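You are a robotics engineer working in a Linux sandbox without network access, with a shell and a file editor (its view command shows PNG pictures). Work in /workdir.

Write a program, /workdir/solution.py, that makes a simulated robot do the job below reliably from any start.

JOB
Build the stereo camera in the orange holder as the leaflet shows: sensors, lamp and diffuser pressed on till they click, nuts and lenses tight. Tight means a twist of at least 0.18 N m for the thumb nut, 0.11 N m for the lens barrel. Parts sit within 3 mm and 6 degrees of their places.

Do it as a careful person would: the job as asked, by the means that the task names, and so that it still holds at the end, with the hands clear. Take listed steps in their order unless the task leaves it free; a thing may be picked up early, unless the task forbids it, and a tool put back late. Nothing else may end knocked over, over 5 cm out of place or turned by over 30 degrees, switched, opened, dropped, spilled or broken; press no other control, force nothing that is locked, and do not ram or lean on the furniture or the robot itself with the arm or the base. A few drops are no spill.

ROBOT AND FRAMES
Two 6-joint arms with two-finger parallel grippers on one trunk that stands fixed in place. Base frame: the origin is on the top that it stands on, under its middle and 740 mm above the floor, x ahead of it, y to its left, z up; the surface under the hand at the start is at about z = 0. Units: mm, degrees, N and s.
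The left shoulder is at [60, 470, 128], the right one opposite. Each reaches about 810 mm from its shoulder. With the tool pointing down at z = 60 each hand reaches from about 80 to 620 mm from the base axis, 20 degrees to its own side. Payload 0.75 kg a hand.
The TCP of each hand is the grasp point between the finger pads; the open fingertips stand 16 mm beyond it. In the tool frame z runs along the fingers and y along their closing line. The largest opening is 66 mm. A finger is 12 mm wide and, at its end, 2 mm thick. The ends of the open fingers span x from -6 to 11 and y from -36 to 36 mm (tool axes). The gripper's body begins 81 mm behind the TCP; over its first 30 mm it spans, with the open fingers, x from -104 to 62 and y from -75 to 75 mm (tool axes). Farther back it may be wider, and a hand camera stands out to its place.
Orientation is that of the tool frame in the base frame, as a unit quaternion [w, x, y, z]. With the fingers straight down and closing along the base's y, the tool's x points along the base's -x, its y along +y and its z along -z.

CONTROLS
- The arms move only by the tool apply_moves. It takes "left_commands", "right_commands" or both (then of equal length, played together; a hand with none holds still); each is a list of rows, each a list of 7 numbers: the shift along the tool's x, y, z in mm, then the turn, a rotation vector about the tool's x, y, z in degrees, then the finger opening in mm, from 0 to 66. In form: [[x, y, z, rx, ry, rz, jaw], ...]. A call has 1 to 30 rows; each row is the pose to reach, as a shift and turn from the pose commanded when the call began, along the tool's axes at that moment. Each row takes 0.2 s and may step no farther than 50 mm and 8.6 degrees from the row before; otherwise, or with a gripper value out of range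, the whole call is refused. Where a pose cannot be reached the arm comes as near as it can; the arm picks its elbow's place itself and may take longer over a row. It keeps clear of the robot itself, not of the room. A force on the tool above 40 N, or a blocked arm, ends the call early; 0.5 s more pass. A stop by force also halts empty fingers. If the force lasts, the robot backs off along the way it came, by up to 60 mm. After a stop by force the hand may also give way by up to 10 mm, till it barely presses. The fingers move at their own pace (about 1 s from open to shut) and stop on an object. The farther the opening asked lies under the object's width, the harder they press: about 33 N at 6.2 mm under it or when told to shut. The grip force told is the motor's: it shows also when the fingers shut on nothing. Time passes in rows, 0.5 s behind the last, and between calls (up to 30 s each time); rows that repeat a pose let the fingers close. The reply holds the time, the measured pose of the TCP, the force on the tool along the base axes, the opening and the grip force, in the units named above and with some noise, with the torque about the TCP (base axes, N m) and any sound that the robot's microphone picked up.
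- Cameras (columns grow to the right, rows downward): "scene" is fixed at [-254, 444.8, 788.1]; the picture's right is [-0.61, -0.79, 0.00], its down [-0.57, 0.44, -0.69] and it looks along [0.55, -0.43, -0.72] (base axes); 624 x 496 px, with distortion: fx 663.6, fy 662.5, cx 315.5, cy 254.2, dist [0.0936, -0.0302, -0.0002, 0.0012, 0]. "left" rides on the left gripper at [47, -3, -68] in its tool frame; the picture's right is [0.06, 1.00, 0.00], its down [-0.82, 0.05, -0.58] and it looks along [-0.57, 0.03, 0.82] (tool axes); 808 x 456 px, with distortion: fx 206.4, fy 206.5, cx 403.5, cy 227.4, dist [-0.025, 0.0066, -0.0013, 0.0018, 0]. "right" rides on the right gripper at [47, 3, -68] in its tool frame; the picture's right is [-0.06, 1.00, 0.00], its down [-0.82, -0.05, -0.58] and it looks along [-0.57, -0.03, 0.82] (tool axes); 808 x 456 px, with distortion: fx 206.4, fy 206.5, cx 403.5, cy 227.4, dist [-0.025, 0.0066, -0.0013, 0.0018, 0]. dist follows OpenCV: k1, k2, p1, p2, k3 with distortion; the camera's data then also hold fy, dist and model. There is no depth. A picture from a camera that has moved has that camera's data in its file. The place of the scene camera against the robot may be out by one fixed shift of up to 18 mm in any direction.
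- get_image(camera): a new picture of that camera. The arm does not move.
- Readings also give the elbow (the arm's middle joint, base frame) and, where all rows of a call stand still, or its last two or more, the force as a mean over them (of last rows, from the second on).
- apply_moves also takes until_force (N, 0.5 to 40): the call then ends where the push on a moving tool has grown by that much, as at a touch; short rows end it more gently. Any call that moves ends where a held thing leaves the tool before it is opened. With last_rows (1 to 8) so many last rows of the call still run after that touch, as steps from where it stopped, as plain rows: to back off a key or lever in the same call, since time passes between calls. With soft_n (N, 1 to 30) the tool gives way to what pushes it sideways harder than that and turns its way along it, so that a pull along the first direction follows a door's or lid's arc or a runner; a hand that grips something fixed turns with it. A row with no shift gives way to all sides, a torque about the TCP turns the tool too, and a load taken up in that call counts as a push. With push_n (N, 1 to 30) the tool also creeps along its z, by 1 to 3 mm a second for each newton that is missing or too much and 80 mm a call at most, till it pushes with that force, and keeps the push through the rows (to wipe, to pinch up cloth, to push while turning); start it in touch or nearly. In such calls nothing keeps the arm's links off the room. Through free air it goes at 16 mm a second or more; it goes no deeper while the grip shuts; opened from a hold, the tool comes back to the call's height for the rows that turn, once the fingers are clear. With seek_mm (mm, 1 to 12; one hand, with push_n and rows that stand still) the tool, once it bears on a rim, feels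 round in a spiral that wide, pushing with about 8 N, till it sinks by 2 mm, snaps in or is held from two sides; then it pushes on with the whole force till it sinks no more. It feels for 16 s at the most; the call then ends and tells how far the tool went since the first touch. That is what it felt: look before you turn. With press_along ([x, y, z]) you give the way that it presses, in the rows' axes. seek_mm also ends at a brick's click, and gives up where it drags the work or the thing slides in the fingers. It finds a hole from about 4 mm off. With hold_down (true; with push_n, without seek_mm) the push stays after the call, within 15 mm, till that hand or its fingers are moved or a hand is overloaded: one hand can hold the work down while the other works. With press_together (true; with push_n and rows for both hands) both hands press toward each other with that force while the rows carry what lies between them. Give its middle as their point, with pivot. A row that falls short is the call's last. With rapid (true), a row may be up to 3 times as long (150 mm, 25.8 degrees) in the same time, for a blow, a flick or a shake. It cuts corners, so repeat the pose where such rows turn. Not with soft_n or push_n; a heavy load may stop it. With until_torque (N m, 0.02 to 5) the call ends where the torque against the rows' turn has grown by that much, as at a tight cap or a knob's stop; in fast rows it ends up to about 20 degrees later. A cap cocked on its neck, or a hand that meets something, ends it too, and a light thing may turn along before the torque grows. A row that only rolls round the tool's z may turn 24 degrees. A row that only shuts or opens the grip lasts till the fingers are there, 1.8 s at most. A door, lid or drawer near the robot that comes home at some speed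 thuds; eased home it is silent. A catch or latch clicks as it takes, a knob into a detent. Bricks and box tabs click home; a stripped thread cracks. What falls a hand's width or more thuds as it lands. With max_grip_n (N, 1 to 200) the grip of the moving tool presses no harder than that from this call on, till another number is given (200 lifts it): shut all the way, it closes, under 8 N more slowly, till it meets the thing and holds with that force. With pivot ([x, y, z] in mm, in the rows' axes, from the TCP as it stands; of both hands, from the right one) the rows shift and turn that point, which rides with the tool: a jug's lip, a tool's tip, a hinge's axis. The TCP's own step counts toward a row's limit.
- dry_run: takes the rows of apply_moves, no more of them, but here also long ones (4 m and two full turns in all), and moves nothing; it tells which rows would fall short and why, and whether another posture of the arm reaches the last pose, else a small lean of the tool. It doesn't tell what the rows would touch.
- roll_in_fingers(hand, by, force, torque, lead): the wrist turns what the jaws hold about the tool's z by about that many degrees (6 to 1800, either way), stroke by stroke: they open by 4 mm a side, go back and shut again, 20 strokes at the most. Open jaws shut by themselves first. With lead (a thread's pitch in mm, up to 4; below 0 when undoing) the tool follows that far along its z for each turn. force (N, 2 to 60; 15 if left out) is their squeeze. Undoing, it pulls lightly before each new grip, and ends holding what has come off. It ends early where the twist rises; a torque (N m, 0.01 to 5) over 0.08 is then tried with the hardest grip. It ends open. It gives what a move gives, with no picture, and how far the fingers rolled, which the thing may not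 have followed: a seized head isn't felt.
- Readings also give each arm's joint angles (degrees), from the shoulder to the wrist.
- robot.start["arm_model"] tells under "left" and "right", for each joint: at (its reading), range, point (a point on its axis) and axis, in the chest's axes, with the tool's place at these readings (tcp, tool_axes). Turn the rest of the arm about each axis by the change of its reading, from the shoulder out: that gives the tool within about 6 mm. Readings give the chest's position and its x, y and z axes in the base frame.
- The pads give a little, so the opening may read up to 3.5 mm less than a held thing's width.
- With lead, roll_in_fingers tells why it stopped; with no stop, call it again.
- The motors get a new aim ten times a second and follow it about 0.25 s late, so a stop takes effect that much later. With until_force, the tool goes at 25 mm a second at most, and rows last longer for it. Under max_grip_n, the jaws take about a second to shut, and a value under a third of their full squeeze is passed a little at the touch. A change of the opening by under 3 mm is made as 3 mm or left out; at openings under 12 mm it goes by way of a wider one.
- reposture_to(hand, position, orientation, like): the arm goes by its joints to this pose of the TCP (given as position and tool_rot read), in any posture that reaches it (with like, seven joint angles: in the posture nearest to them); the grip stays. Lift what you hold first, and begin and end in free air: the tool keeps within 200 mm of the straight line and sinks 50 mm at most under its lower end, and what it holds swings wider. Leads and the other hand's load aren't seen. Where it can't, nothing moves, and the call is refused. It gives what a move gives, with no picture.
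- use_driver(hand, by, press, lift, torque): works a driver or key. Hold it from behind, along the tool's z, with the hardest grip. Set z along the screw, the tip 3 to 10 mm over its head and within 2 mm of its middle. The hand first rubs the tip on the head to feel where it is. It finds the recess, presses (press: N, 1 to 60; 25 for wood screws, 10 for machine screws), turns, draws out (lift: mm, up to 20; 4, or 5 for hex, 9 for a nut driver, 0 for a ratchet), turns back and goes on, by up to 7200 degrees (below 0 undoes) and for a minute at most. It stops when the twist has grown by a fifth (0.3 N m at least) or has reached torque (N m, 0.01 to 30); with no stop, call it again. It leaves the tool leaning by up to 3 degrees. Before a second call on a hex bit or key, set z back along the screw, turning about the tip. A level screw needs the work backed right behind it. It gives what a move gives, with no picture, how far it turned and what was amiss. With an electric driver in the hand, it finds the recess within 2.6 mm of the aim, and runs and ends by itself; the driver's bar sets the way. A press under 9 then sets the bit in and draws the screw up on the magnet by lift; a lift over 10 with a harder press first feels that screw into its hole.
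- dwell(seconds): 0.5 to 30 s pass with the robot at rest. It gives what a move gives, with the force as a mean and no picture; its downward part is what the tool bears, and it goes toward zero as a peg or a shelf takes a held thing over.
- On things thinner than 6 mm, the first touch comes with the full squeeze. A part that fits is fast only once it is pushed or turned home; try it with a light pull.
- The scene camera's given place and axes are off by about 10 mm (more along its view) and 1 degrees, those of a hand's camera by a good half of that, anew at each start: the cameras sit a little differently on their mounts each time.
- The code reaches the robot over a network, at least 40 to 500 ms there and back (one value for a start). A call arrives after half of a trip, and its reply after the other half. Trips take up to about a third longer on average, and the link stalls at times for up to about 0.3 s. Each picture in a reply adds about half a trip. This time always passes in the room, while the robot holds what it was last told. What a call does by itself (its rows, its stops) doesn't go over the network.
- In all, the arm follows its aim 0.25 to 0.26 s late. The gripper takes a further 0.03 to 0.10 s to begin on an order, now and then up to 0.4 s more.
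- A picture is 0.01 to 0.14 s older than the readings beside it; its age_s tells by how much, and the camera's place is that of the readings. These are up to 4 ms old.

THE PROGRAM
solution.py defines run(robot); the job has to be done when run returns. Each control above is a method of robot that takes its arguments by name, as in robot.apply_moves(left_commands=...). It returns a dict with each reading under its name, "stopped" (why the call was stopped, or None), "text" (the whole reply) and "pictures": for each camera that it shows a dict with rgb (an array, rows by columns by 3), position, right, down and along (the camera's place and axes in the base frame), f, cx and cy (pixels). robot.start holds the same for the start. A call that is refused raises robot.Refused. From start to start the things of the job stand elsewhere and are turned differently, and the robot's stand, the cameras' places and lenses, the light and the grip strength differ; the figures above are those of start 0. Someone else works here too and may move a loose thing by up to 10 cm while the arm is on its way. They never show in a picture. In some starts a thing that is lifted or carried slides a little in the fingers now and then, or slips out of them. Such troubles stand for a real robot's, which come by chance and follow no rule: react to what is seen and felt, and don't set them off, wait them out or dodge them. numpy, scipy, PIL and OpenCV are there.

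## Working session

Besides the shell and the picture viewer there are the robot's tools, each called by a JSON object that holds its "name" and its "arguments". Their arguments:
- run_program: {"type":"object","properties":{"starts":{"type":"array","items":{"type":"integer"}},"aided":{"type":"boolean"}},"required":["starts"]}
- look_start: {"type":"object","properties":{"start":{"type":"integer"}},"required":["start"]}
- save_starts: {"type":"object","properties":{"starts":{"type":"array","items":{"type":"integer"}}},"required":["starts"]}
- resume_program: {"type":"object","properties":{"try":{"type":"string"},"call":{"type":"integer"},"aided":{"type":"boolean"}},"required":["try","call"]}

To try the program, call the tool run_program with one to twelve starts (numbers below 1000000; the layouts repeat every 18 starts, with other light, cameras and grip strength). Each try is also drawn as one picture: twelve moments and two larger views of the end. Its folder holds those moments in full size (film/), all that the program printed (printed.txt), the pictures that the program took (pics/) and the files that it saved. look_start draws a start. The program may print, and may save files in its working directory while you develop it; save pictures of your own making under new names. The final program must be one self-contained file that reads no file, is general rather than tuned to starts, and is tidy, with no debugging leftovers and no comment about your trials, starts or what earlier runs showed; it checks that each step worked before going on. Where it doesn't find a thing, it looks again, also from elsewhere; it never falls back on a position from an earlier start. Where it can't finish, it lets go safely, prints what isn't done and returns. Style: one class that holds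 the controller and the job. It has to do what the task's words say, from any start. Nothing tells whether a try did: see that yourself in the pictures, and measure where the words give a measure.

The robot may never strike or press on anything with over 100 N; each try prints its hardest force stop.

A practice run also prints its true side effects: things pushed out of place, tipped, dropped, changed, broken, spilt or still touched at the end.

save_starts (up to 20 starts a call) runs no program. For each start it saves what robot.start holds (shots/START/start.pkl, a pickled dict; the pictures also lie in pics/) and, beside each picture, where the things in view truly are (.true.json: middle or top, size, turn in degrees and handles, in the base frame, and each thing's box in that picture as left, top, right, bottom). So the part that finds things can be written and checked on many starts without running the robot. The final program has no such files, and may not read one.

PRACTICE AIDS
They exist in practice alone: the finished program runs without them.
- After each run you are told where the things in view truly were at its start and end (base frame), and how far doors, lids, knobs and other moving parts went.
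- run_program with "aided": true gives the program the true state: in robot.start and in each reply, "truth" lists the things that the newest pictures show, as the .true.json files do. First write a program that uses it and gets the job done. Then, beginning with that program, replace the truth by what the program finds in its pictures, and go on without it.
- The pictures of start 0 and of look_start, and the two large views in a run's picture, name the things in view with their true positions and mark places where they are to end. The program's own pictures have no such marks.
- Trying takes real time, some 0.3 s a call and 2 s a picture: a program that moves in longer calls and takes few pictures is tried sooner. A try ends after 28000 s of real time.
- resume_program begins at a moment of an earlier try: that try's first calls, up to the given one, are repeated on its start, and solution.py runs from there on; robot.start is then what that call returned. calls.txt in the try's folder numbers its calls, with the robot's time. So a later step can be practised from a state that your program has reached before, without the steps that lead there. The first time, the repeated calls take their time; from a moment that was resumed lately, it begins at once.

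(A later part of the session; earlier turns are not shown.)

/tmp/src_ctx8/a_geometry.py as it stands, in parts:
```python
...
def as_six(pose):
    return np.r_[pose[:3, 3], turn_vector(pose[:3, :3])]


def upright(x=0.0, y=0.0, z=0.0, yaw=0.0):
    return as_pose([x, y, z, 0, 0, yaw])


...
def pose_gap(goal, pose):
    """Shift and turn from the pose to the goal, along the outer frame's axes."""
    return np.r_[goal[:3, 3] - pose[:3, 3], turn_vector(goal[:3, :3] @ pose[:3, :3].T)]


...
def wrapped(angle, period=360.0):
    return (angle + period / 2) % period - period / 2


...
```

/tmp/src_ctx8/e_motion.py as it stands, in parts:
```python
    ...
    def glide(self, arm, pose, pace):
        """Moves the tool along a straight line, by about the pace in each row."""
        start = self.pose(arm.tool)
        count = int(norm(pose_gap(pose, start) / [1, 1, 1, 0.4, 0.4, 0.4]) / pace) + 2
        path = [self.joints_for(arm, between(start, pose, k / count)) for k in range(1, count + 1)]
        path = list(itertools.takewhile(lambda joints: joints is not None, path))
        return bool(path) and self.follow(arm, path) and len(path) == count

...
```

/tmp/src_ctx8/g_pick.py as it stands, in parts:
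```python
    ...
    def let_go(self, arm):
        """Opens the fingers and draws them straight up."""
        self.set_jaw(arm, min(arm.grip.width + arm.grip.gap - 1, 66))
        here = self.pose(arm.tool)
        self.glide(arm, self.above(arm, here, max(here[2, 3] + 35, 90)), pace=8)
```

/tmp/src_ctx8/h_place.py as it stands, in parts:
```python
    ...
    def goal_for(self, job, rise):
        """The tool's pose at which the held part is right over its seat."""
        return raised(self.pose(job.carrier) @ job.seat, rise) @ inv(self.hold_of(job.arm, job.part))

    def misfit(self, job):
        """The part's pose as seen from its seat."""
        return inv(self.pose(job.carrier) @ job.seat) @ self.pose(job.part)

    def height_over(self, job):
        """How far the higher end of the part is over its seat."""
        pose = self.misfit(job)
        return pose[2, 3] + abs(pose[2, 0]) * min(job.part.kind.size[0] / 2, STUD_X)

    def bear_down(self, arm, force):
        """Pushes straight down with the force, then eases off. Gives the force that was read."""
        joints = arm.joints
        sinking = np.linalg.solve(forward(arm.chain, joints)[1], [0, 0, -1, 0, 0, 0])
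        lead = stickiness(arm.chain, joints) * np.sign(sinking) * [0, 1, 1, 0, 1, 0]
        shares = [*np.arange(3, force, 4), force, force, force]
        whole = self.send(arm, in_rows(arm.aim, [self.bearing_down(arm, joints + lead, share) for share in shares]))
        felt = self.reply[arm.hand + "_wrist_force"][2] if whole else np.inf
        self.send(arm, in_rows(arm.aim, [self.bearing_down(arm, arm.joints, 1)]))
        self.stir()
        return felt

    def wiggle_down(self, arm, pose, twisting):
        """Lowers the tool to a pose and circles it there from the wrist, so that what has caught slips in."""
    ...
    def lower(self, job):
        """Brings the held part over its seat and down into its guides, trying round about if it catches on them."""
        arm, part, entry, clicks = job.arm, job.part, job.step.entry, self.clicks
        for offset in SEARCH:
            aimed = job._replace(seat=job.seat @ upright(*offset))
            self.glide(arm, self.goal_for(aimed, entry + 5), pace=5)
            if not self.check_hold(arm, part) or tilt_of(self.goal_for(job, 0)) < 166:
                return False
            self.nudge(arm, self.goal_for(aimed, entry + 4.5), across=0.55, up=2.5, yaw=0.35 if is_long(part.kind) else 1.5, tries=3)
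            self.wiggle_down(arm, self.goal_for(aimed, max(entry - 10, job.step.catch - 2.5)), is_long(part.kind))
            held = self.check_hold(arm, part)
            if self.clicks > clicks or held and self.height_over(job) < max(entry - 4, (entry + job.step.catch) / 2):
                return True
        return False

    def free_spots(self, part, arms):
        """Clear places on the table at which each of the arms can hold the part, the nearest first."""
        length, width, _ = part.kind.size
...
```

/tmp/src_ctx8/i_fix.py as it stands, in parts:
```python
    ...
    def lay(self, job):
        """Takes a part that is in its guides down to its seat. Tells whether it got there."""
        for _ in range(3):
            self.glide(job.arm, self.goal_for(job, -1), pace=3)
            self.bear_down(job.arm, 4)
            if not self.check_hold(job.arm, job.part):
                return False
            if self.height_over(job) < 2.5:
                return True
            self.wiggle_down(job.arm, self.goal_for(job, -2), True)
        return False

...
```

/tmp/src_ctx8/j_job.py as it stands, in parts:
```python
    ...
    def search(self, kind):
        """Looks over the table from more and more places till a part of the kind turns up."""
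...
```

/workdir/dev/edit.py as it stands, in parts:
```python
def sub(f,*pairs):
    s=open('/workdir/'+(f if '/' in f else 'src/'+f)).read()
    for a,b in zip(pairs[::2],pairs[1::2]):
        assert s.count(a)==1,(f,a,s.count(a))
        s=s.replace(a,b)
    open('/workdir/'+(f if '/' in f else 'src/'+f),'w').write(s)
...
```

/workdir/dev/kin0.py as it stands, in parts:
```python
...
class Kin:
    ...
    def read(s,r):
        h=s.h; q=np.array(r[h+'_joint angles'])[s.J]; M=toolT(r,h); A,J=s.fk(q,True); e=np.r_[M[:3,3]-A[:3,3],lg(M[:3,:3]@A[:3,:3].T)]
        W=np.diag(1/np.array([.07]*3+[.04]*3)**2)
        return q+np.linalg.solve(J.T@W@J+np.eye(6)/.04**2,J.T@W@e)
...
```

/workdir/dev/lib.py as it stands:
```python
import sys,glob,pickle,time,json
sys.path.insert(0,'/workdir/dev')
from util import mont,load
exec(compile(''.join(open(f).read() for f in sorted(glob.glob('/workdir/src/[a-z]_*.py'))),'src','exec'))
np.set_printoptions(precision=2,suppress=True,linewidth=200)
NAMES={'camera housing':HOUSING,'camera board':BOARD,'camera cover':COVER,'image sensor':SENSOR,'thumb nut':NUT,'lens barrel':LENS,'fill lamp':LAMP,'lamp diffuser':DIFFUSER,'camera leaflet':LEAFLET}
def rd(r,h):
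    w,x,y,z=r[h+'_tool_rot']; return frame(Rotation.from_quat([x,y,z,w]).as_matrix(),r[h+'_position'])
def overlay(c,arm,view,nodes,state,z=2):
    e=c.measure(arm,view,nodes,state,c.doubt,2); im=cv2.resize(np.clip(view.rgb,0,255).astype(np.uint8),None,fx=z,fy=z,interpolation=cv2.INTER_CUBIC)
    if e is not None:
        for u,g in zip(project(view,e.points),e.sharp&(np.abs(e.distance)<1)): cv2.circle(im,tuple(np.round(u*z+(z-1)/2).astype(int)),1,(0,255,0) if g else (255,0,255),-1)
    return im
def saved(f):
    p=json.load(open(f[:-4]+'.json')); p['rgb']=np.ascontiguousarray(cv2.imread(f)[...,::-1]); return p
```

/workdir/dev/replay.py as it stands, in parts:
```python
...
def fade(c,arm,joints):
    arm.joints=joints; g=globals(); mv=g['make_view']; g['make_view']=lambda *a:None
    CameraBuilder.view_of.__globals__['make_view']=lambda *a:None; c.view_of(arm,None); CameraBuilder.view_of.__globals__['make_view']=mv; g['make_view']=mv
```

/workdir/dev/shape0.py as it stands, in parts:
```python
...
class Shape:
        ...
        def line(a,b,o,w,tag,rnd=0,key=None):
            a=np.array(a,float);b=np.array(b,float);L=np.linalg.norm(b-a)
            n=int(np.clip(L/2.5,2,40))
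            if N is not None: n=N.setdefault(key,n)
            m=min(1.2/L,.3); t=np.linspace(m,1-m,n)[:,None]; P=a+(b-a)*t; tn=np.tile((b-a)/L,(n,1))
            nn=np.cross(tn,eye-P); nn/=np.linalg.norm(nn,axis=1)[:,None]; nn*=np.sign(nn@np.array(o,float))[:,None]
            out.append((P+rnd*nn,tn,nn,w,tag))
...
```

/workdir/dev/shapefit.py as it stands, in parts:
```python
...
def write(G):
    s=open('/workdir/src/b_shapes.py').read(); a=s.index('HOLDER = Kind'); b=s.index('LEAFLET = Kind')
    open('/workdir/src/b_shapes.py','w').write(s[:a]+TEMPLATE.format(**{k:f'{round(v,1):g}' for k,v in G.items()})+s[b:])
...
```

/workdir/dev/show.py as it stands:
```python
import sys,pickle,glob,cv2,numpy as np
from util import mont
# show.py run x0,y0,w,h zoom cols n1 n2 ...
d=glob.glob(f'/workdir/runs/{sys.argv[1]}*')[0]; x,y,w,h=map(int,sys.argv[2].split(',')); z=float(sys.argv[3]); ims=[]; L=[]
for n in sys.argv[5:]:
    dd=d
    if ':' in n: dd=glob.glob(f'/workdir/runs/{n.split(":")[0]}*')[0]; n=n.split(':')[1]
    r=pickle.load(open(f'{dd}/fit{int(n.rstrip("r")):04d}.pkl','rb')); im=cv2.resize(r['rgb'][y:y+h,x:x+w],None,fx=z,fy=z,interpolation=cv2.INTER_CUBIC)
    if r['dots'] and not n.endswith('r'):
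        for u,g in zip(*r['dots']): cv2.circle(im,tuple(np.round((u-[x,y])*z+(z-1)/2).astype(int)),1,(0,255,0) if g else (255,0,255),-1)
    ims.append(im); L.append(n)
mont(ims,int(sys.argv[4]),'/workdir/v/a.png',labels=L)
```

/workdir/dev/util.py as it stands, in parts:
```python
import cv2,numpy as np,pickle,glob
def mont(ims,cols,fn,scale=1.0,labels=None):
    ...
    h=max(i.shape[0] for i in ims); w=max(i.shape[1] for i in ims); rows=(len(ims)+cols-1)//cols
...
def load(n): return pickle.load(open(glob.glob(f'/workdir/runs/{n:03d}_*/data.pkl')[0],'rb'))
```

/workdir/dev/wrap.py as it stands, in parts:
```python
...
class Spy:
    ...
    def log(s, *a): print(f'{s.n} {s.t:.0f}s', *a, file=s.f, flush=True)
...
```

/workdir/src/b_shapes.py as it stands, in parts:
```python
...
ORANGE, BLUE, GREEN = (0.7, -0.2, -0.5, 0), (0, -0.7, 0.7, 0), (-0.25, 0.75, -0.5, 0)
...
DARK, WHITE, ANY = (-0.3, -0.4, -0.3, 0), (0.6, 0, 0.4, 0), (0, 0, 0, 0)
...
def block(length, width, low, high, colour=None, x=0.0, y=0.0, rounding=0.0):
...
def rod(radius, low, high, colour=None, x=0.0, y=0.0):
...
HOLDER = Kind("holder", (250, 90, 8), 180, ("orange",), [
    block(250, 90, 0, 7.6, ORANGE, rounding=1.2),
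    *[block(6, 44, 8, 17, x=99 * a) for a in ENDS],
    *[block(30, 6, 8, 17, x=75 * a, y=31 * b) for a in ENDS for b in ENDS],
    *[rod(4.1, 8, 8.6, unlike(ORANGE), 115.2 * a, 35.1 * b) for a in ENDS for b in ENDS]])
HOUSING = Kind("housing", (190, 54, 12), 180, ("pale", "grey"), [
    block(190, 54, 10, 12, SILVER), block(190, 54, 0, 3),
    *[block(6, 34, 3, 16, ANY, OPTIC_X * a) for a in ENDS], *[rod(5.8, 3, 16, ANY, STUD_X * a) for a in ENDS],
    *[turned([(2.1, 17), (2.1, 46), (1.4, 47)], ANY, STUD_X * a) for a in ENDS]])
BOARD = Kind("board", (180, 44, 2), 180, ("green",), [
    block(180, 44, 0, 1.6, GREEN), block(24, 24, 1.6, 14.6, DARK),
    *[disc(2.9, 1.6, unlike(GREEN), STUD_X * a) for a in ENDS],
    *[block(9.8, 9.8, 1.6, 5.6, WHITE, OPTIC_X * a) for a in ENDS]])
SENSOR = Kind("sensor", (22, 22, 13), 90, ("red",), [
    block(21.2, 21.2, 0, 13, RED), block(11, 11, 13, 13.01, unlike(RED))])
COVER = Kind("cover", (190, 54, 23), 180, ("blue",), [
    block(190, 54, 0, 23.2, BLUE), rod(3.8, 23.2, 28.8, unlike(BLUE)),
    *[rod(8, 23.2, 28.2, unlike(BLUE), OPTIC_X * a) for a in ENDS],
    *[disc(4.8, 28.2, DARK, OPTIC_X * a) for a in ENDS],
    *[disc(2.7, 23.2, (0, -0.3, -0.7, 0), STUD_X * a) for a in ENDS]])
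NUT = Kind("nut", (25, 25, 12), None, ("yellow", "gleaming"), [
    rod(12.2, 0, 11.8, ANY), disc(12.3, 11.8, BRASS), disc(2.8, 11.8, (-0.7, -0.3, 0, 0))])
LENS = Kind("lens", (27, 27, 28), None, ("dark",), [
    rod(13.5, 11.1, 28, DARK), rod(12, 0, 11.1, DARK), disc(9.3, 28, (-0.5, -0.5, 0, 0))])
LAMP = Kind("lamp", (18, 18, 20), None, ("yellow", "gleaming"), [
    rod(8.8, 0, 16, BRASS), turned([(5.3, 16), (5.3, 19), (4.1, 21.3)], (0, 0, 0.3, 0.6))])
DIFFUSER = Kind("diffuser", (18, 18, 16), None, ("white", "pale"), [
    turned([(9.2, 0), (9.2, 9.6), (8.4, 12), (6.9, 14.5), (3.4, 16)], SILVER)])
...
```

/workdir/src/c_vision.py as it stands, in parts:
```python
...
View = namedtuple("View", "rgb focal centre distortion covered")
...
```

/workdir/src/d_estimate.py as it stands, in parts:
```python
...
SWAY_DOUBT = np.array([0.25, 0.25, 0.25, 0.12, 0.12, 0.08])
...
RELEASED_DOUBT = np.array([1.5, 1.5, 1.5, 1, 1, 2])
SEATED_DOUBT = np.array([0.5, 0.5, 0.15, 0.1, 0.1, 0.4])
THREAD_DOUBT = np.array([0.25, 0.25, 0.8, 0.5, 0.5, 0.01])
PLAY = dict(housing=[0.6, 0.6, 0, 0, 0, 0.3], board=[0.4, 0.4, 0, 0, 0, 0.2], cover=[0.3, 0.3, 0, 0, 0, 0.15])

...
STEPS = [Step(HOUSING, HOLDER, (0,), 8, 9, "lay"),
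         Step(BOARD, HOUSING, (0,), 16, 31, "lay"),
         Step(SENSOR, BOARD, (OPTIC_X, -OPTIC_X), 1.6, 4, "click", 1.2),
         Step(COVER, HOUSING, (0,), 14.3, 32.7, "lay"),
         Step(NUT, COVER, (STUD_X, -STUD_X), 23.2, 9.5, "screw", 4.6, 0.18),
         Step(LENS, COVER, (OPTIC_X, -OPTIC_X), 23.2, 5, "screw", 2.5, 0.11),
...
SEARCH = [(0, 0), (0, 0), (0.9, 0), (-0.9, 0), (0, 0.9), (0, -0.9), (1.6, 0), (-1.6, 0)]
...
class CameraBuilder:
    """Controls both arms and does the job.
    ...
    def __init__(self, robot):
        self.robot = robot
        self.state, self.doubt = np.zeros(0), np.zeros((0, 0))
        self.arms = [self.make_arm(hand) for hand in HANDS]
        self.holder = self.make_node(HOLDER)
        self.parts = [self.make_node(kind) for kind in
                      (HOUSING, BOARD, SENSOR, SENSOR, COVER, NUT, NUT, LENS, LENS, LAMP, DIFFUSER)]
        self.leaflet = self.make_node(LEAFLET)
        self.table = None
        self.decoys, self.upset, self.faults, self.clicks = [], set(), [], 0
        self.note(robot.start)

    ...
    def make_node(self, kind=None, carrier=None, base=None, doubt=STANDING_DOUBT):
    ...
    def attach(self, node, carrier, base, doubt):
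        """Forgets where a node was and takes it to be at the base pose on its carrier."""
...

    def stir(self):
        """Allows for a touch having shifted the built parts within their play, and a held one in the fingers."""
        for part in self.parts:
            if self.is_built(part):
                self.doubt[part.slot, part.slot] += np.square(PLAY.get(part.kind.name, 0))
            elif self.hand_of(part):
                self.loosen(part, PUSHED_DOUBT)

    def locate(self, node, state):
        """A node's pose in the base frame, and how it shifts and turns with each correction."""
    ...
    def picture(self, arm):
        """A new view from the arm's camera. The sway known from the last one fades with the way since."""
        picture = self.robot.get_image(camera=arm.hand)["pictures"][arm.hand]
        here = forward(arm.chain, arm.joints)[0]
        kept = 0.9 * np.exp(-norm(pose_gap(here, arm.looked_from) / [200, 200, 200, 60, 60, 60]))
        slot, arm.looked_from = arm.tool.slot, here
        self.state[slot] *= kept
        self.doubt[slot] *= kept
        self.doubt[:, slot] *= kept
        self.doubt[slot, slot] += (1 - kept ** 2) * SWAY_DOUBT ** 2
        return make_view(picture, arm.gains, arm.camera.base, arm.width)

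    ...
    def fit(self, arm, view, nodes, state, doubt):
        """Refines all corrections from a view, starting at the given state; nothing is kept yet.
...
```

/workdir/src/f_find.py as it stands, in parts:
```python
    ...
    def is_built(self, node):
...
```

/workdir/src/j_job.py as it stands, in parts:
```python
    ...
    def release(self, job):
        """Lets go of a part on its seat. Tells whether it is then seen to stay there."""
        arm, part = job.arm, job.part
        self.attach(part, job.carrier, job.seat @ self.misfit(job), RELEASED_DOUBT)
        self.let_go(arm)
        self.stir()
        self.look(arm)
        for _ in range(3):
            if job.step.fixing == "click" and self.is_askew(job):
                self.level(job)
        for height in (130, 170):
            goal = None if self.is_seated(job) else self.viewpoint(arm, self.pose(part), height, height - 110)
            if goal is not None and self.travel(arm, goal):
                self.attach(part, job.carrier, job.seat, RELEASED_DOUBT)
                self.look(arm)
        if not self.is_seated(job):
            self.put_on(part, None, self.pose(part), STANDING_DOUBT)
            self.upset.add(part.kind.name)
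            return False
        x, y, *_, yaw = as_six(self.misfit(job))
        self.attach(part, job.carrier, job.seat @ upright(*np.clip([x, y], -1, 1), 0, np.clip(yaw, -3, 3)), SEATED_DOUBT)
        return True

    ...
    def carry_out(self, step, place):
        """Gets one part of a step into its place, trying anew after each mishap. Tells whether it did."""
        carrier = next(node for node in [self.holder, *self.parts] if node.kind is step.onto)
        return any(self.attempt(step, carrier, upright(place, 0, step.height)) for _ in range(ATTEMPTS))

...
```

View /workdir/v/a.png

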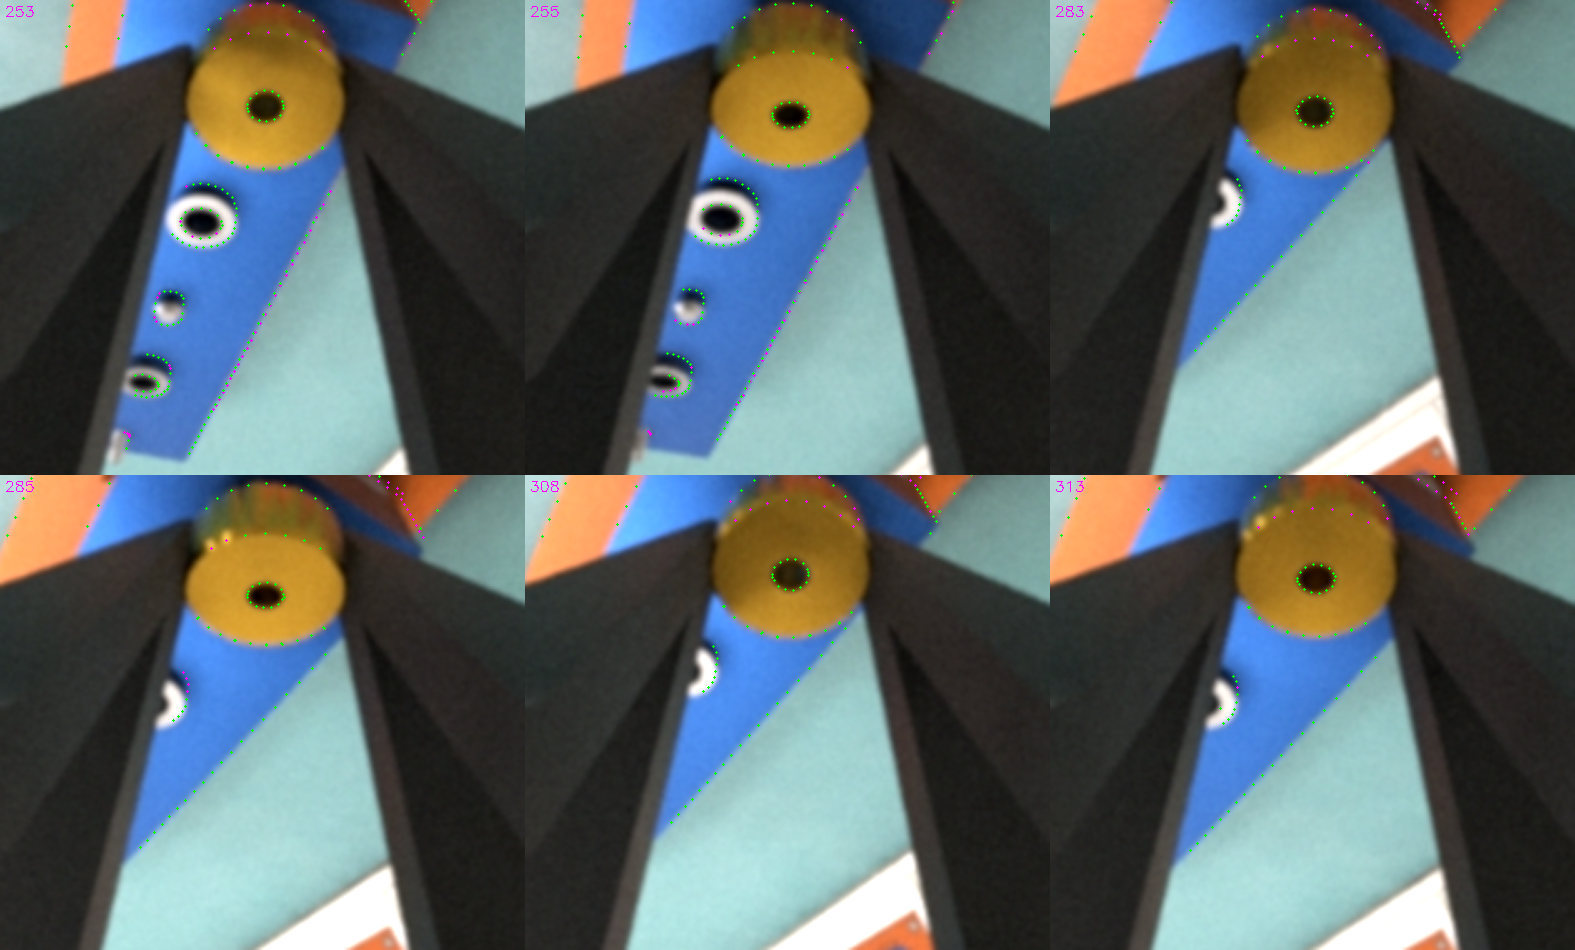

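```bash
cd /workdir && python3 dev/show.py 047_start99 100,0,620,400 1.3 2 249 251 253 283
```

```text
(no output)
```

View /workdir/v/a.png

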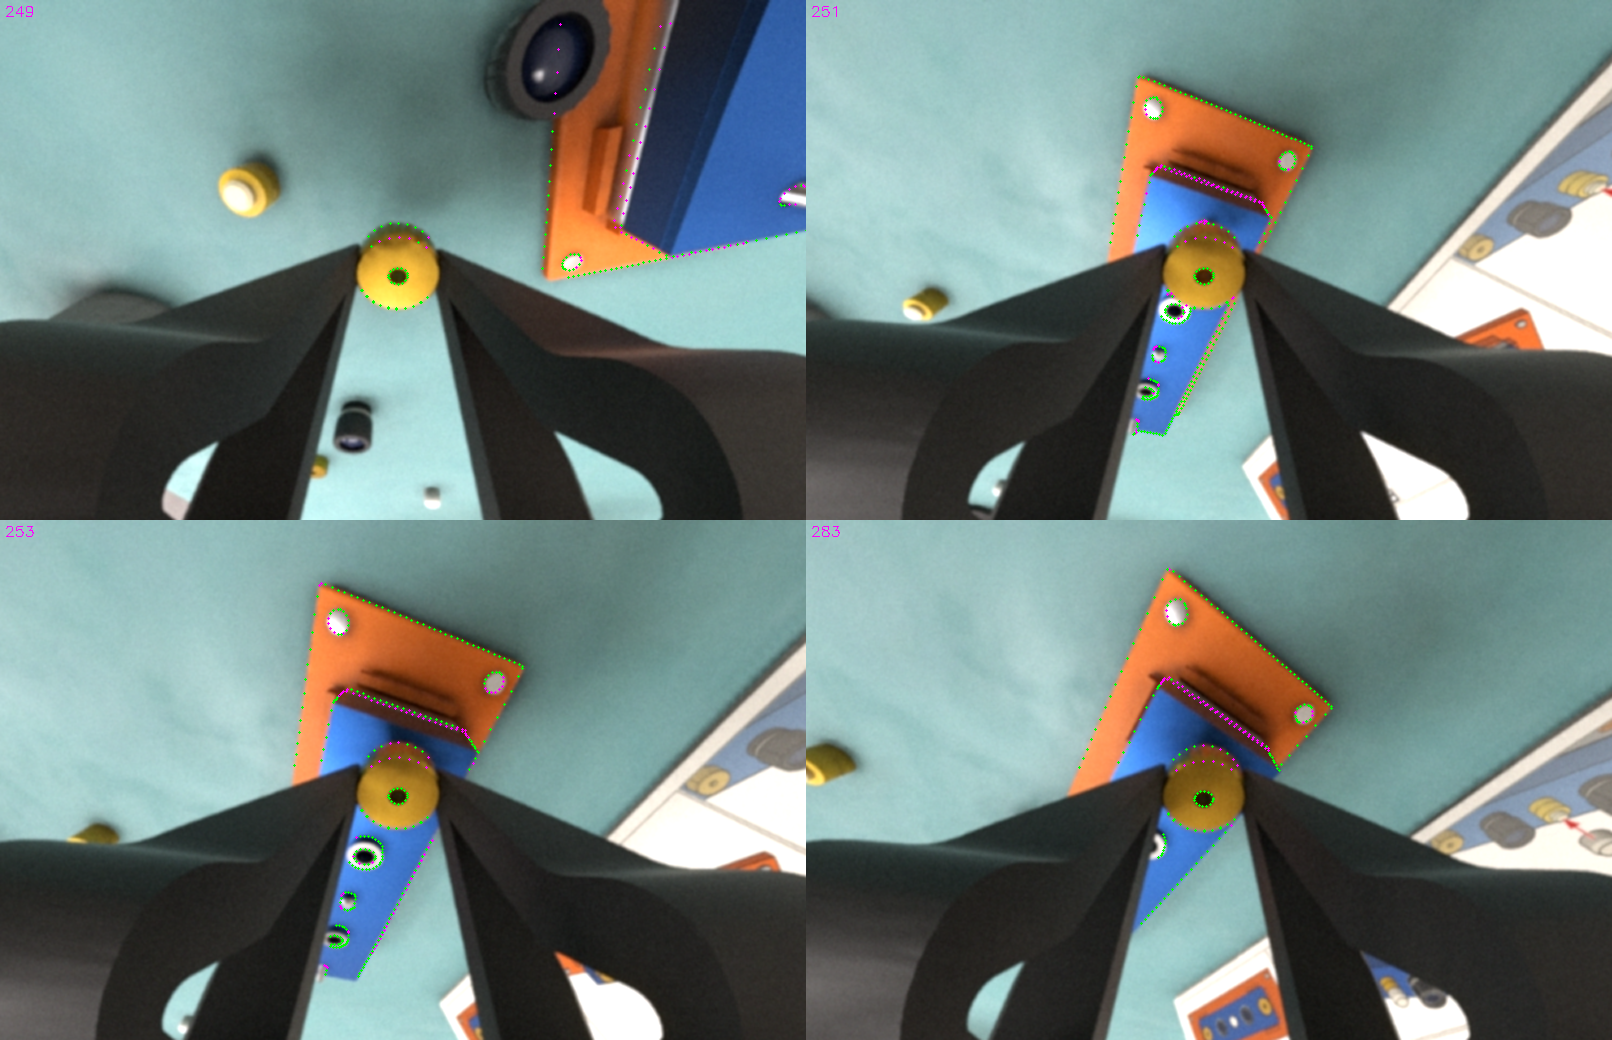

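```bash
cd /workdir && cat > dev/t7.py <<'E'
exec(open('/workdir/dev/lib.py').read())
import collections
KN={k.name:k for k in (HOLDER,HOUSING,BOARD,SENSOR,COVER,NUT,LENS,LAMP,DIFFUSER)}
def mini(r,kinds):
    c=CameraBuilder.__new__(CameraBuilder); c.state,c.doubt=np.zeros(0),np.zeros((0,0))
    arm=SimpleNamespace(camera=c.make_node(None,None,r['cam'],[1.5,1.5,1.5,.4,.4,.4])); nodes=[]; P={}
    for name,pose,q in r['items']:
        P.setdefault(name,r['cam']@pose)
    H=P['holder']; hold=c.make_node(HOLDER,None,H,[.01]*6); nodes=[hold]
    def nominal(p,z):
        s=as_six(inv(H)@p); return upright(0,0,z,180*round(s[5]/180))
    cov=c.make_node(kinds['cover'],hold,nominal(P['cover'],22.3),[1.2,1.2,.15,.05,.05,.5]); nodes.append(cov)
    hs=c.make_node(kinds['housing'],cov,upright(0,0,-14.3),[.01]*6); nodes.append(hs)
    for name,pose,q in r['items']:
        if name in('nut','lens','lamp','diffuser'): nodes.append(c.make_node(KN[name],None,r['cam']@pose,[1,1,1,.5,.5,.5]))
    f,ce,di,cv=r['view']; rgb=r['rgb'].astype(np.float32)
    view=View(rgb,f,ce,di,np.unpackbits(cv)[:rgb.shape[0]*rgb.shape[1]].reshape(rgb.shape[:2]))
    return c,arm,view,nodes
def recs(d):
    out=[]
    for f in sorted(glob.glob(d+'/fit*.pkl')):
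        r=pickle.load(open(f,'rb')); n={a:(p,q) for a,p,q in r['items']}
        if 'cover' in n and 'holder' in n:
            s=as_six(inv(n['holder'][0])@n['cover'][0])
            if norm(s[:2])<4 and abs(s[2]-22.3)<0.8 and n['holder'][1]>0.6 and n['cover'][1]>0.2 and norm(n['cover'][0][:3,3])<230: out.append(r)
    return out
def run_variants(V,dirs,step=2):
    tot=collections.defaultdict(list)
    for d in dirs:
        R=recs(d)[::step]; line=[]
        for vn,kinds in V.items():
            S=[]
            for r in R:
                c,arm,view,nodes=mini(r,{**KN,**kinds}); F=c.fit(arm,view,nodes,c.state,c.doubt)
                s=as_six(inv(c.locate(nodes[0],F.state)[0])@c.locate(nodes[1],F.state)[0]); S.append([s[0],s[1],wrapped(s[5],180),F.support[1],F.support[2]])
            S=np.array(S); D=S[:,:3]-np.median(S[:,:3],0); tot[vn].append(np.c_[D,S[:,3:]])
            line.append(f'{vn} med{np.median(S[:,:3],0).round(1)} sd{D.std(0).round(2)}')
        print(d[-8:],len(R),*line,flush=True)
    for vn,L in tot.items():
        A=np.vstack(L); print(vn,'rms',np.sqrt((A[:,:3]**2).mean(0)).round(2),'p95',np.percentile(np.abs(A[:,:3]),95,axis=0).round(2),'sup',A[:,3:].mean(0).round(2))
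if __name__=='__main__':
    top=block(190,54,23.19,23.2,BLUE); body=COVER.solids[0]; rest=COVER.solids[1:]
    V=dict(now={},top=dict(cover=COVER._replace(solids=[body._replace(colour=None),top,*rest])),
       both=dict(cover=COVER._replace(solids=[body._replace(colour=ANY),top,*rest])))
    run_variants(V,sorted(glob.glob('/workdir/runs/047_start9[2-9]')),3)
E
time python3 dev/t7.py
```

```text
_start92 18 now med[ 0.3  0.1 -0.2] sd[0.61 0.4  0.24] top med[ 0.3  0.1 -0.2] sd[0.62 0.8  0.26] both med[ 0.4 -0.  -0.2] sd[0.55 0.73 0.24]
_start93 17 now med[ 0.3 -0.4 -0.1] sd[0.62 0.4  0.14] top med[ 0.4 -0.4 -0.1] sd[0.56 0.38 0.13] both med[ 0.6 -0.5 -0.1] sd[0.47 0.38 0.14]
_start94 22 now med[-0.8 -0.3 -0. ] sd[0.62 0.71 0.22] top med[-0.8 -0.4 -0. ] sd[0.81 0.7  0.2 ] both med[-1.  -0.5 -0. ] sd[0.75 0.67 0.19]
_start95 18 now med[ 0.3 -0.4 -0.1] sd[0.61 0.39 0.22] top med[ 0.3 -0.3 -0.1] sd[0.55 0.6  0.15] both med[ 0.2 -0.4 -0.1] sd[0.46 0.31 0.16]
_start96 14 now med[ 0.3 -0.3 -0.2] sd[0.81 0.89 0.17] top med[ 0.1 -0.6 -0.1] sd[0.72 0.65 0.21] both med[ 0.4 -0.5 -0.2] sd[0.63 0.59 0.2 ]
_start97 16 now med[-0.2 -0.3 -0. ] sd[0.58 0.51 0.18] top med[-0.3 -0.2 -0. ] sd[0.58 0.43 0.19] both med[-0.2 -0.2  0. ] sd[0.51 0.43 0.2 ]
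_start98 16 now med[-0.4  0.2  0. ] sd[0.6  0.44 0.16] top med[-0.4  0.2  0. ] sd[0.6  0.44 0.16] both med[-0.5  0.1  0. ] sd[0.55 0.43 0.17]
_start99 27 now med[-0.4  0.  -0.1] sd[0.89 0.7  0.23] top med[-0.2 -0.  -0. ] sd[0.81 0.49 0.2 ] both med[-0.3 -0.1 -0. ] sd[0.78 0.53 0.19]
now rms [0.7 0.6 0.2] p95 [1.33 1.28 0.36] sup [0.81 0.52]
top rms [0.69 0.58 0.2 ] p95 [1.35 1.05 0.41] sup [0.84 0.53]
both rms [0.62 0.54 0.19] p95 [1.13 0.9  0.37] sup [0.88 0.51]
real	1m4.215s
user	1m28.119s
sys	0m1.107s
```

```bash
cd /workdir && cat > dev/seatbias.py <<'E'
exec(open('/workdir/dev/lib.py').read())
import re,collections,os
S=collections.defaultdict(list)
for pat in sys.argv[1:]:
  for f in sorted(glob.glob(f'/workdir/runs/{pat}*/log.txt')):
    for l in open(f):
        m=re.search(r'MARK high (\w+)',l)
        if m: kind=m[1]
        if 'lowered True' in l and kind in('nut','lens','lamp','diffuser','sensor'):
            p=f[:-7]+f'fit{int(l.split()[0]):04d}.pkl'
            if not os.path.exists(p): continue
            r=pickle.load(open(p,'rb')); T=inv(r['tool'])@r['cam']
            part=min([T@p for n,p,q in r['items'] if n==kind],key=lambda p:norm(p[:2,3]))
            st=[s for s in STEPS if s.kind.name==kind][0]; row=[]
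            for on in ([st.onto.name]+['housing']):
                C=[T@p for n,p,q in r['items'] if n==on][0]
                best=min([(inv(C)@part)[:3,3]-[x,0,0] for x in st.places],key=lambda v:norm(v[:2])); best[2]=0
                row+=[*(C[:3,:3]@best)[:2]]
            S[kind].append(row)
for k,A in S.items():
    A=np.array(A); print(k,len(A),'mean',A.mean(0),'sd',A.std(0),'max',np.abs(A).max(0))
E
python3 dev/seatbias.py 038 047
```

```text
sensor 46 mean [ 0.26 -0.04  0.3   0.04] sd [0.22 0.24 0.57 0.46] max [0.6  0.46 1.62 1.05]
nut 45 mean [0.24 0.2  0.2  0.15] sd [0.73 0.46 0.78 0.83] max [3.14 1.06 3.46 2.11]
lens 44 mean [-0.36 -0.06 -0.42  0.16] sd [0.24 0.19 1.29 1.25] max [0.98 0.62 3.32 3.69]
lamp 22 mean [ 0.27 -0.02  0.03 -0.1 ] sd [0.41 0.12 1.41 1.12] max [1.01 0.33 3.16 2.55]
diffuser 22 mean [ 0.09 -0.07 -0.22 -0.36] sd [0.47 0.2  1.63 1.42] max [1.37 0.56 4.23 2.89]
```

```bash
cd /workdir && cat > dev/t8.py <<'E'
exec(open('/workdir/dev/t7.py').read().split("if __name__")[0])
import re,os
cases=[]
for pat in ('038','047'):
  for f in sorted(glob.glob(f'/workdir/runs/{pat}*/log.txt')):
    for l in open(f):
        m=re.search(r'MARK high (\w+)',l)
        if m: kind=m[1]
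        if 'lowered True' in l and kind in('nut','lens','lamp'):
            p=f[:-7]+f'fit{int(l.split()[0]):04d}.pkl'
            if os.path.exists(p): cases.append((kind,p))
def test(kinds,cdoubt=(.7,.7,.15,.05,.05,.3)):
    S=collections.defaultdict(list)
    for kind,p in cases:
        r=pickle.load(open(p,'rb')); c,arm,view,nodes=mini(r,{**KN,**kinds}); c.attach(nodes[1],nodes[0],nodes[1].base,cdoubt)
        T=inv(r['tool']); part=min([n for n in nodes if n.kind.name==kind],key=lambda n:norm((T@n.base)[:2,3]))
        c.attach(part,arm.camera,inv(r['cam'])@part.base,[.3,.3,.3,.3,.3,.3])
        F=c.fit(arm,view,nodes,c.state,c.doubt); C,P=T@c.locate(nodes[1],F.state)[0],T@c.locate(part,F.state)[0]
        st=[s for s in STEPS if s.kind.name==kind][0]
        best=min([(inv(C)@P)[:3,3]-[x,0,0] for x in st.places],key=lambda v:norm(v[:2])); best[2]=0
        S[kind].append((C[:3,:3]@best)[:2])
    return ' | '.join(f'{k} mean{np.median(A,0).round(2)} mad{(1.48*np.median(np.abs(A-np.median(A,0)),0)).round(2)} rms{np.sqrt((np.array(A)**2).mean(0)).round(2)}' for k,A in S.items())
if __name__=='__main__':
    top=block(190,54,23.19,23.2,BLUE); body=COVER.solids[0]; rest=COVER.solids[1:]
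    bare=HOUSING._replace(solids=[HOUSING.solids[0]._replace(colour=None),*HOUSING.solids[1:]])
    both=COVER._replace(solids=[body._replace(colour=ANY),top,*rest]); blue=COVER._replace(solids=[body,top,*rest])
    for n,v in dict(now={},both=dict(cover=both),blue=dict(cover=blue),bare=dict(housing=bare),bothbare=dict(cover=both,housing=bare),bluebare=dict(cover=blue,housing=bare)).items(): print(n,test(v),flush=True)
E
time python3 dev/t8.py
```

```text
now nut mean[0.17 0.27] mad[0.71 0.52] rms[0.98 0.64] | lens mean[-0.52 -0.17] mad[0.35 0.48] rms[0.65 0.62] | lamp mean[ 0.21 -0.06] mad[0.43 0.21] rms[0.56 0.27]
both nut mean[0.23 0.31] mad[0.59 0.53] rms[0.57 0.56] | lens mean[-0.55 -0.08] mad[0.17 0.34] rms[0.58 0.36] | lamp mean[ 0.23 -0.02] mad[0.39 0.1 ] rms[0.57 0.22]
blue nut mean[0.21 0.33] mad[0.55 0.45] rms[0.55 0.56] | lens mean[-0.54 -0.07] mad[0.15 0.32] rms[0.58 0.33] | lamp mean[ 0.24 -0.03] mad[0.42 0.23] rms[0.57 0.23]
bare nut mean[0.45 0.26] mad[0.58 0.54] rms[0.82 0.49] | lens mean[-0.48 -0.06] mad[0.19 0.28] rms[0.53 0.36] | lamp mean[ 0.21 -0.03] mad[0.43 0.24] rms[0.55 0.26]
bothbare nut mean[0.28 0.34] mad[0.53 0.48] rms[0.57 0.52] | lens mean[-0.5  -0.02] mad[0.11 0.21] rms[0.53 0.23] | lamp mean[ 0.26 -0.04] mad[0.43 0.23] rms[0.59 0.23]
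bluebare nut mean[0.23 0.29] mad[0.56 0.49] rms[0.55 0.55] | lens mean[-0.51 -0.03] mad[0.11 0.24] rms[0.54 0.22] | lamp mean[ 0.24 -0.03] mad[0.42 0.24] rms[0.55 0.22]
real	2m7.847s
user	2m16.942s
sys	0m0.496s
```

```bash
cd /workdir && python3 - <<'E'
import sys; sys.path.insert(0,'dev')
from edit import *
sub('b_shapes.py','''    block(190, 54, 0, 23.2, BLUE), rod(3.8''','''    block(190, 54, 0, 23.2, BLUE), block(190, 54, 23.19, 23.2, BLUE), rod(3.8''')
sub('d_estimate.py',
'''PLAY = dict(housing=[0.6, 0.6, 0, 0, 0, 0.3], board=[0.4, 0.4, 0, 0, 0, 0.2], cover=[0.3, 0.3, 0, 0, 0, 0.15])''',
'''PLAY = dict(housing=[0.7, 0.7, 0.15, 0.1, 0.1, 0.35], board=[0.5, 0.5, 0.15, 0.1, 0.1, 0.25],
            cover=[0.4, 0.4, 0.15, 0.1, 0.1, 0.2])''',
'''    def stir(self):
''','''    def fade(self, node, kept, doubt):
        """Keeps only a share of what was learnt about a node, whose doubt returns toward the given one."""
        self.state[node.slot] *= kept
        self.doubt[node.slot] *= kept
        self.doubt[:, node.slot] *= kept
        self.doubt[node.slot, node.slot] += (1 - kept ** 2) * np.square(doubt)

    def stir(self):
''',
'''            if self.is_built(part):
                self.doubt[part.slot, part.slot] += np.square(PLAY.get(part.kind.name, 0))
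''','''            if self.is_built(part) and part.kind.name in PLAY:
                self.fade(part, 0.65, PLAY[part.kind.name])
''',
'''        kept = 0.9 * np.exp(-norm(pose_gap(here, arm.looked_from) / [200, 200, 200, 60, 60, 60]))
        slot, arm.looked_from = arm.tool.slot, here
        self.state[slot] *= kept
        self.doubt[slot] *= kept
        self.doubt[:, slot] *= kept
        self.doubt[slot, slot] += (1 - kept ** 2) * SWAY_DOUBT ** 2
''','''        way, arm.looked_from = pose_gap(here, arm.looked_from), here
        self.fade(arm.tool, 0.9 * np.exp(-norm(way / [200, 200, 200, 60, 60, 60])), SWAY_DOUBT)
''',
'''self.decoys, self.upset, self.faults, self.clicks = [], set(), [], 0''',
'''self.decoys, self.upset, self.faults, self.clicks, self.misses = [], set(), [], 0, 0''')
sub('h_place.py','''        for offset in SEARCH:
            aimed = job._replace(seat=job.seat @ upright(*offset))
''','''        for _ in SEARCH:
            aimed = job._replace(seat=upright(*SEARCH[self.misses % len(SEARCH)]) @ job.seat)
''',
'''                return True
        return False

    def free_spots''','''                return True
            self.misses += 1
        return False

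    def free_spots''')
sub('i_fix.py','''        for _ in range(3):
            self.glide(job.arm, self.goal_for(job, -1), pace=3)''','''        for tolerance in (2.5, 3.2, 4):
            self.glide(job.arm, self.goal_for(job, -1), pace=3)''','self.height_over(job) < 2.5','self.height_over(job) < tolerance')
sub('j_job.py','''        self.attach(part, job.carrier, job.seat @ self.misfit(job), RELEASED_DOUBT)
        self.let_go(arm)
        self.stir()
''','''        self.stir()
        self.attach(part, job.carrier, job.seat @ self.misfit(job), RELEASED_DOUBT)
        self.let_go(arm)
''','''        x, y, *_, yaw = as_six(self.misfit(job))
        self.attach(part, job.carrier, job.seat @ upright(*np.clip([x, y], -1, 1), 0, np.clip(yaw, -3, 3)), SEATED_DOUBT)
''','''        self.attach(part, job.carrier, job.seat, PLAY.get(part.kind.name, SEATED_DOUBT))
''','''        carrier = next(node for node in [self.holder, *self.parts] if node.kind is step.onto)
''','''        carrier, self.misses = next(node for node in [self.holder, *self.parts] if node.kind is step.onto), 0
''')
E
./build.sh dev/wrap.py dev/exp22.py; echo "99 047_start99/14.pkl
n 1" > dev/marks.txt; grep -n "MARK task" runs/047_start99/log.txt | head -3
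```

```text
15:14 31s MARK task 0 housing
130:128 278s MARK task 1 board
159:149 319s MARK task 2 sensor
```

{"name": "resume_program", "arguments": {"try": "047_start99", "call": 14, "aided": true}}

```text
start 99: the program ran to its end; ended at 111 s after 39 calls; force stops 0; side effects: none; picture: runs/049_start99/film.png
truly, at the start (base frame, mm): camera housing middle [322.0, 379.0, 24.0], turned -61.0 degrees; camera board middle [51.0, 205.0, 8.0], turned 54.0 degrees; camera cover middle [274.0, -191.0, 15.0], turned -123.0 degrees; image sensor middle [470.0, 519.0, 7.0], turned 128.0 degrees; thumb nut middle [47.0, -162.0, 6.0], turned -163.0 degrees; lens barrel middle [113.0, -89.0, 14.0], turned -174.0 degrees; image sensor middle [219.0, 166.0, 7.0], turned -111.0 degrees; thumb nut middle [179.0, 51.0, 6.0], turned -178.0 degrees; lens barrel middle [232.0, 92.0, 14.0], turned 90.0 degrees; fill lamp middle [124.0, 80.0, 11.0], turned -35.0 degrees; lamp diffuser middle [145.0, -257.0, 8.0], turned -153.0 degrees; camera leaflet middle [539.0, 130.0, 133.0], turned -90.0 degrees
truly, at the end (base frame, mm): camera housing middle [290.0, 129.0, 32.0], turned -90.0 degrees; camera board middle [51.0, 205.0, 8.0], turned 54.0 degrees; camera cover middle [274.0, -191.0, 15.0], turned -123.0 degrees; image sensor middle [470.0, 519.0, 7.0], turned 128.0 degrees; thumb nut middle [47.0, -162.0, 6.0], turned -163.0 degrees; lens barrel middle [113.0, -89.0, 14.0], turned -174.0 degrees; image sensor middle [219.0, 166.0, 7.0], turned -111.0 degrees; thumb nut middle [179.0, 51.0, 6.0], turned -178.0 degrees; lens barrel middle [232.0, 92.0, 14.0], turned 90.0 degrees; fill lamp middle [124.0, 80.0, 11.0], turned -35.0 degrees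; lamp diffuser middle [145.0, -257.0, 8.0], turned -153.0 degrees; camera leaflet middle [539.0, 130.0, 133.0], turned -90.0 degrees
```

```bash
cd /workdir && cut -c1-160 runs/049_start99/log.txt | tail -32; sed -n 1,15p runs/047_start99/log.txt | cut -c1-150; python3 dev/show.py 047_start99 100,0,620,400 1.3 2 28 36 41 46
```

```text
30 63s    hover [-0.2 -0.4 12.9  0.   0.1 -0.1] F[-1.  1. -3.] w53.8 g33.4
31 70s    wiggled [ 0.1 -0.2 -0.7 -0.   0.1 -0.1] F[-0.  1.  9.] w53.8 g32.5
32 70s   fit l 0.79 d [ 0.2  0.   0.   0.   0.1 -0. ] hold:0.93 hous:0.70
32 70s   fit l 0.82 d [ 0.2  0.   0.   0.   0.1 -0. ] hold:0.93 hous:0.74
32 70s   SLID True [-0.1  0.  -1.9  0.1 -0.6 -0.1] w 53.8
32 70s    lowered True [ 0.1 -0.4  1.3  0.1  0.7 -0. ] F[-0.  1.  9.] w53.8 g32.5
32 70s    truth [291, 129]z8 -90 t0
35 75s bear_down l 4 -> 16.2 F[-2.  2. -2.] w53.8 g33.3
36 75s   fit l 0.77 d [ 0.1 -0.  -0.   0.   0.   0. ] hold:0.91 hous:0.70
36 75s   fit l 0.77 d [ 0.1 -0.1 -0.   0.   0.1  0. ] hold:0.90 hous:0.70
36 75s   SLID True [-0.1  0.1 -0.3  0.  -0.4 -0.2] w 53.8
36 75s    hover [-0.1 -0.7  1.6 -0.   0.8  0.1] F[-2.  2. -2.] w53.8 g33.3
37 82s    wiggled [-0.1 -0.8  1.3 -0.2 -0.1  0.2] F[-7. 13. 10.] w53.8 g33.1
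40 86s bear_down l 4 -> 16.8 F[1. 2. 4.] w53.8 g33.4
41 86s   fit l 0.78 d [-0.  -0.1 -0.  -0.   0.  -0. ] hold:0.92 hous:0.71
41 86s    hover [-0.  -0.7  1.8 -0.1  1.   0.2] F[1. 2. 4.] w53.8 g33.4
42 93s    wiggled [-0.2 -0.8  1.4  0.  -0.1  0.1] F[-3.  6. 10.] w53.8 g33.1
45 97s bear_down l 4 -> 16.6 F[-2.  4. -2.] w53.8 g33.2
46 97s   fit l 0.76 d [-0.  -0.1 -0.   0.   0.   0. ] hold:0.94 hous:0.68
46 97s   fit l 0.70 d [-0.  -0.1 -0.   0.   0.   0. ] hold:0.94 hous:0.58
46 97s   SLID True [-0.9  0.  -0.3  0.1 -0.7 -0. ] w 53.8
46 97s lay  -> True 
46 97s    release [-1.3 -0.7  1.8 -0.   0.8  0.1] F[-2.  4. -2.] w53.8 g33.2
49 102s   fit l 0.89 d [ 0.2 -0.2  0.  -0.  -0.  -0. ] hold:0.99 hous:0.81
49 102s   seated True housing 0.81 [-0.3 -0.1  0.7  0.5  0.1 -0.1]
49 102s   seated True housing 0.81 [-0.3 -0.1  0.7  0.5  0.1 -0.1]
49 102s   seated True housing 0.81 [-0.3 -0.1  0.7  0.5  0.1 -0.1]
49 102s    truth [290, 129]z8 -90 t0
49 102s install l housing [-0.  0.  8. -0.  0.  0.] holder [286.3 129.4  -0.   -0.   -0.   89.7] [0. 0. 8.] gap [-286.8 -123.9  -82.7  125.5  125.7    2.5] -> T
51 108s travel l [230. 400. 190.] gap [ 0.2  0.1  1.1  0.1 -0.1 -0.1] -> True 
53 111s travel r [ 230. -400.  190.] gap [ 0.2 -0.5 -0.9  0.   0.1 -0.1] -> True 
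53 111s END []
0 0s   fit l 1.00 d [-8.7 -0.9  3.4 -0.8  2.4 -0.1] hold:1.00
0 0s   fit r 0.58 d [-11.4  -3.9   7.5  -0.9   2.3   0.1] hold:0.58
2 7s travel l [ 50. 240. 250.] gap [-1.8  0.1 -0.4  0.2  0.2  0. ] -> True 
3 7s   fit l 0.95 d [ 0.7 -2.3  1.5 -0.1 -0.3 -0.7] hold:0.95
5 12s travel r [  50. -240.  250.] gap [-0.7 -1.  -0.  -0.2  0.  -0. ] -> True 
7 18s travel l [250. 230. 250.] gap [ 0.   1.3  0.5 -0.  -0.  -0.1] -> True 
8 18s   fit l 0.98 d [-0.3  0.7 -0.3  0.1 -0.  -0. ] hold:0.98
9 22s travel r [ 250. -230.  250.] gap [-1.1  0.2  1.5  0.1 -0.2 -0.2] -> True 
10 22s   fit r 0.97 d [-10.5  -3.8   3.8   1.4   2.7  -0.3] hold:0.97
11 28s travel l [440. 300. 230.] gap [ 0.6  0.7 -1.2  0.1 -0.  -0.1] -> True 
13 31s travel r [ 440. -300.  230.] gap [-1.  -0.9 -1.3 -0.2  0.2  0.1] -> True 
14 31s orient l -> None F[-1. -1. -0.] w66.1 g0.0
14 31s orient r -> None F[-1. -0. -1.] w66.1 g0.1
14 31s survey  -> True 
14 31s MARK task 0 housing
```

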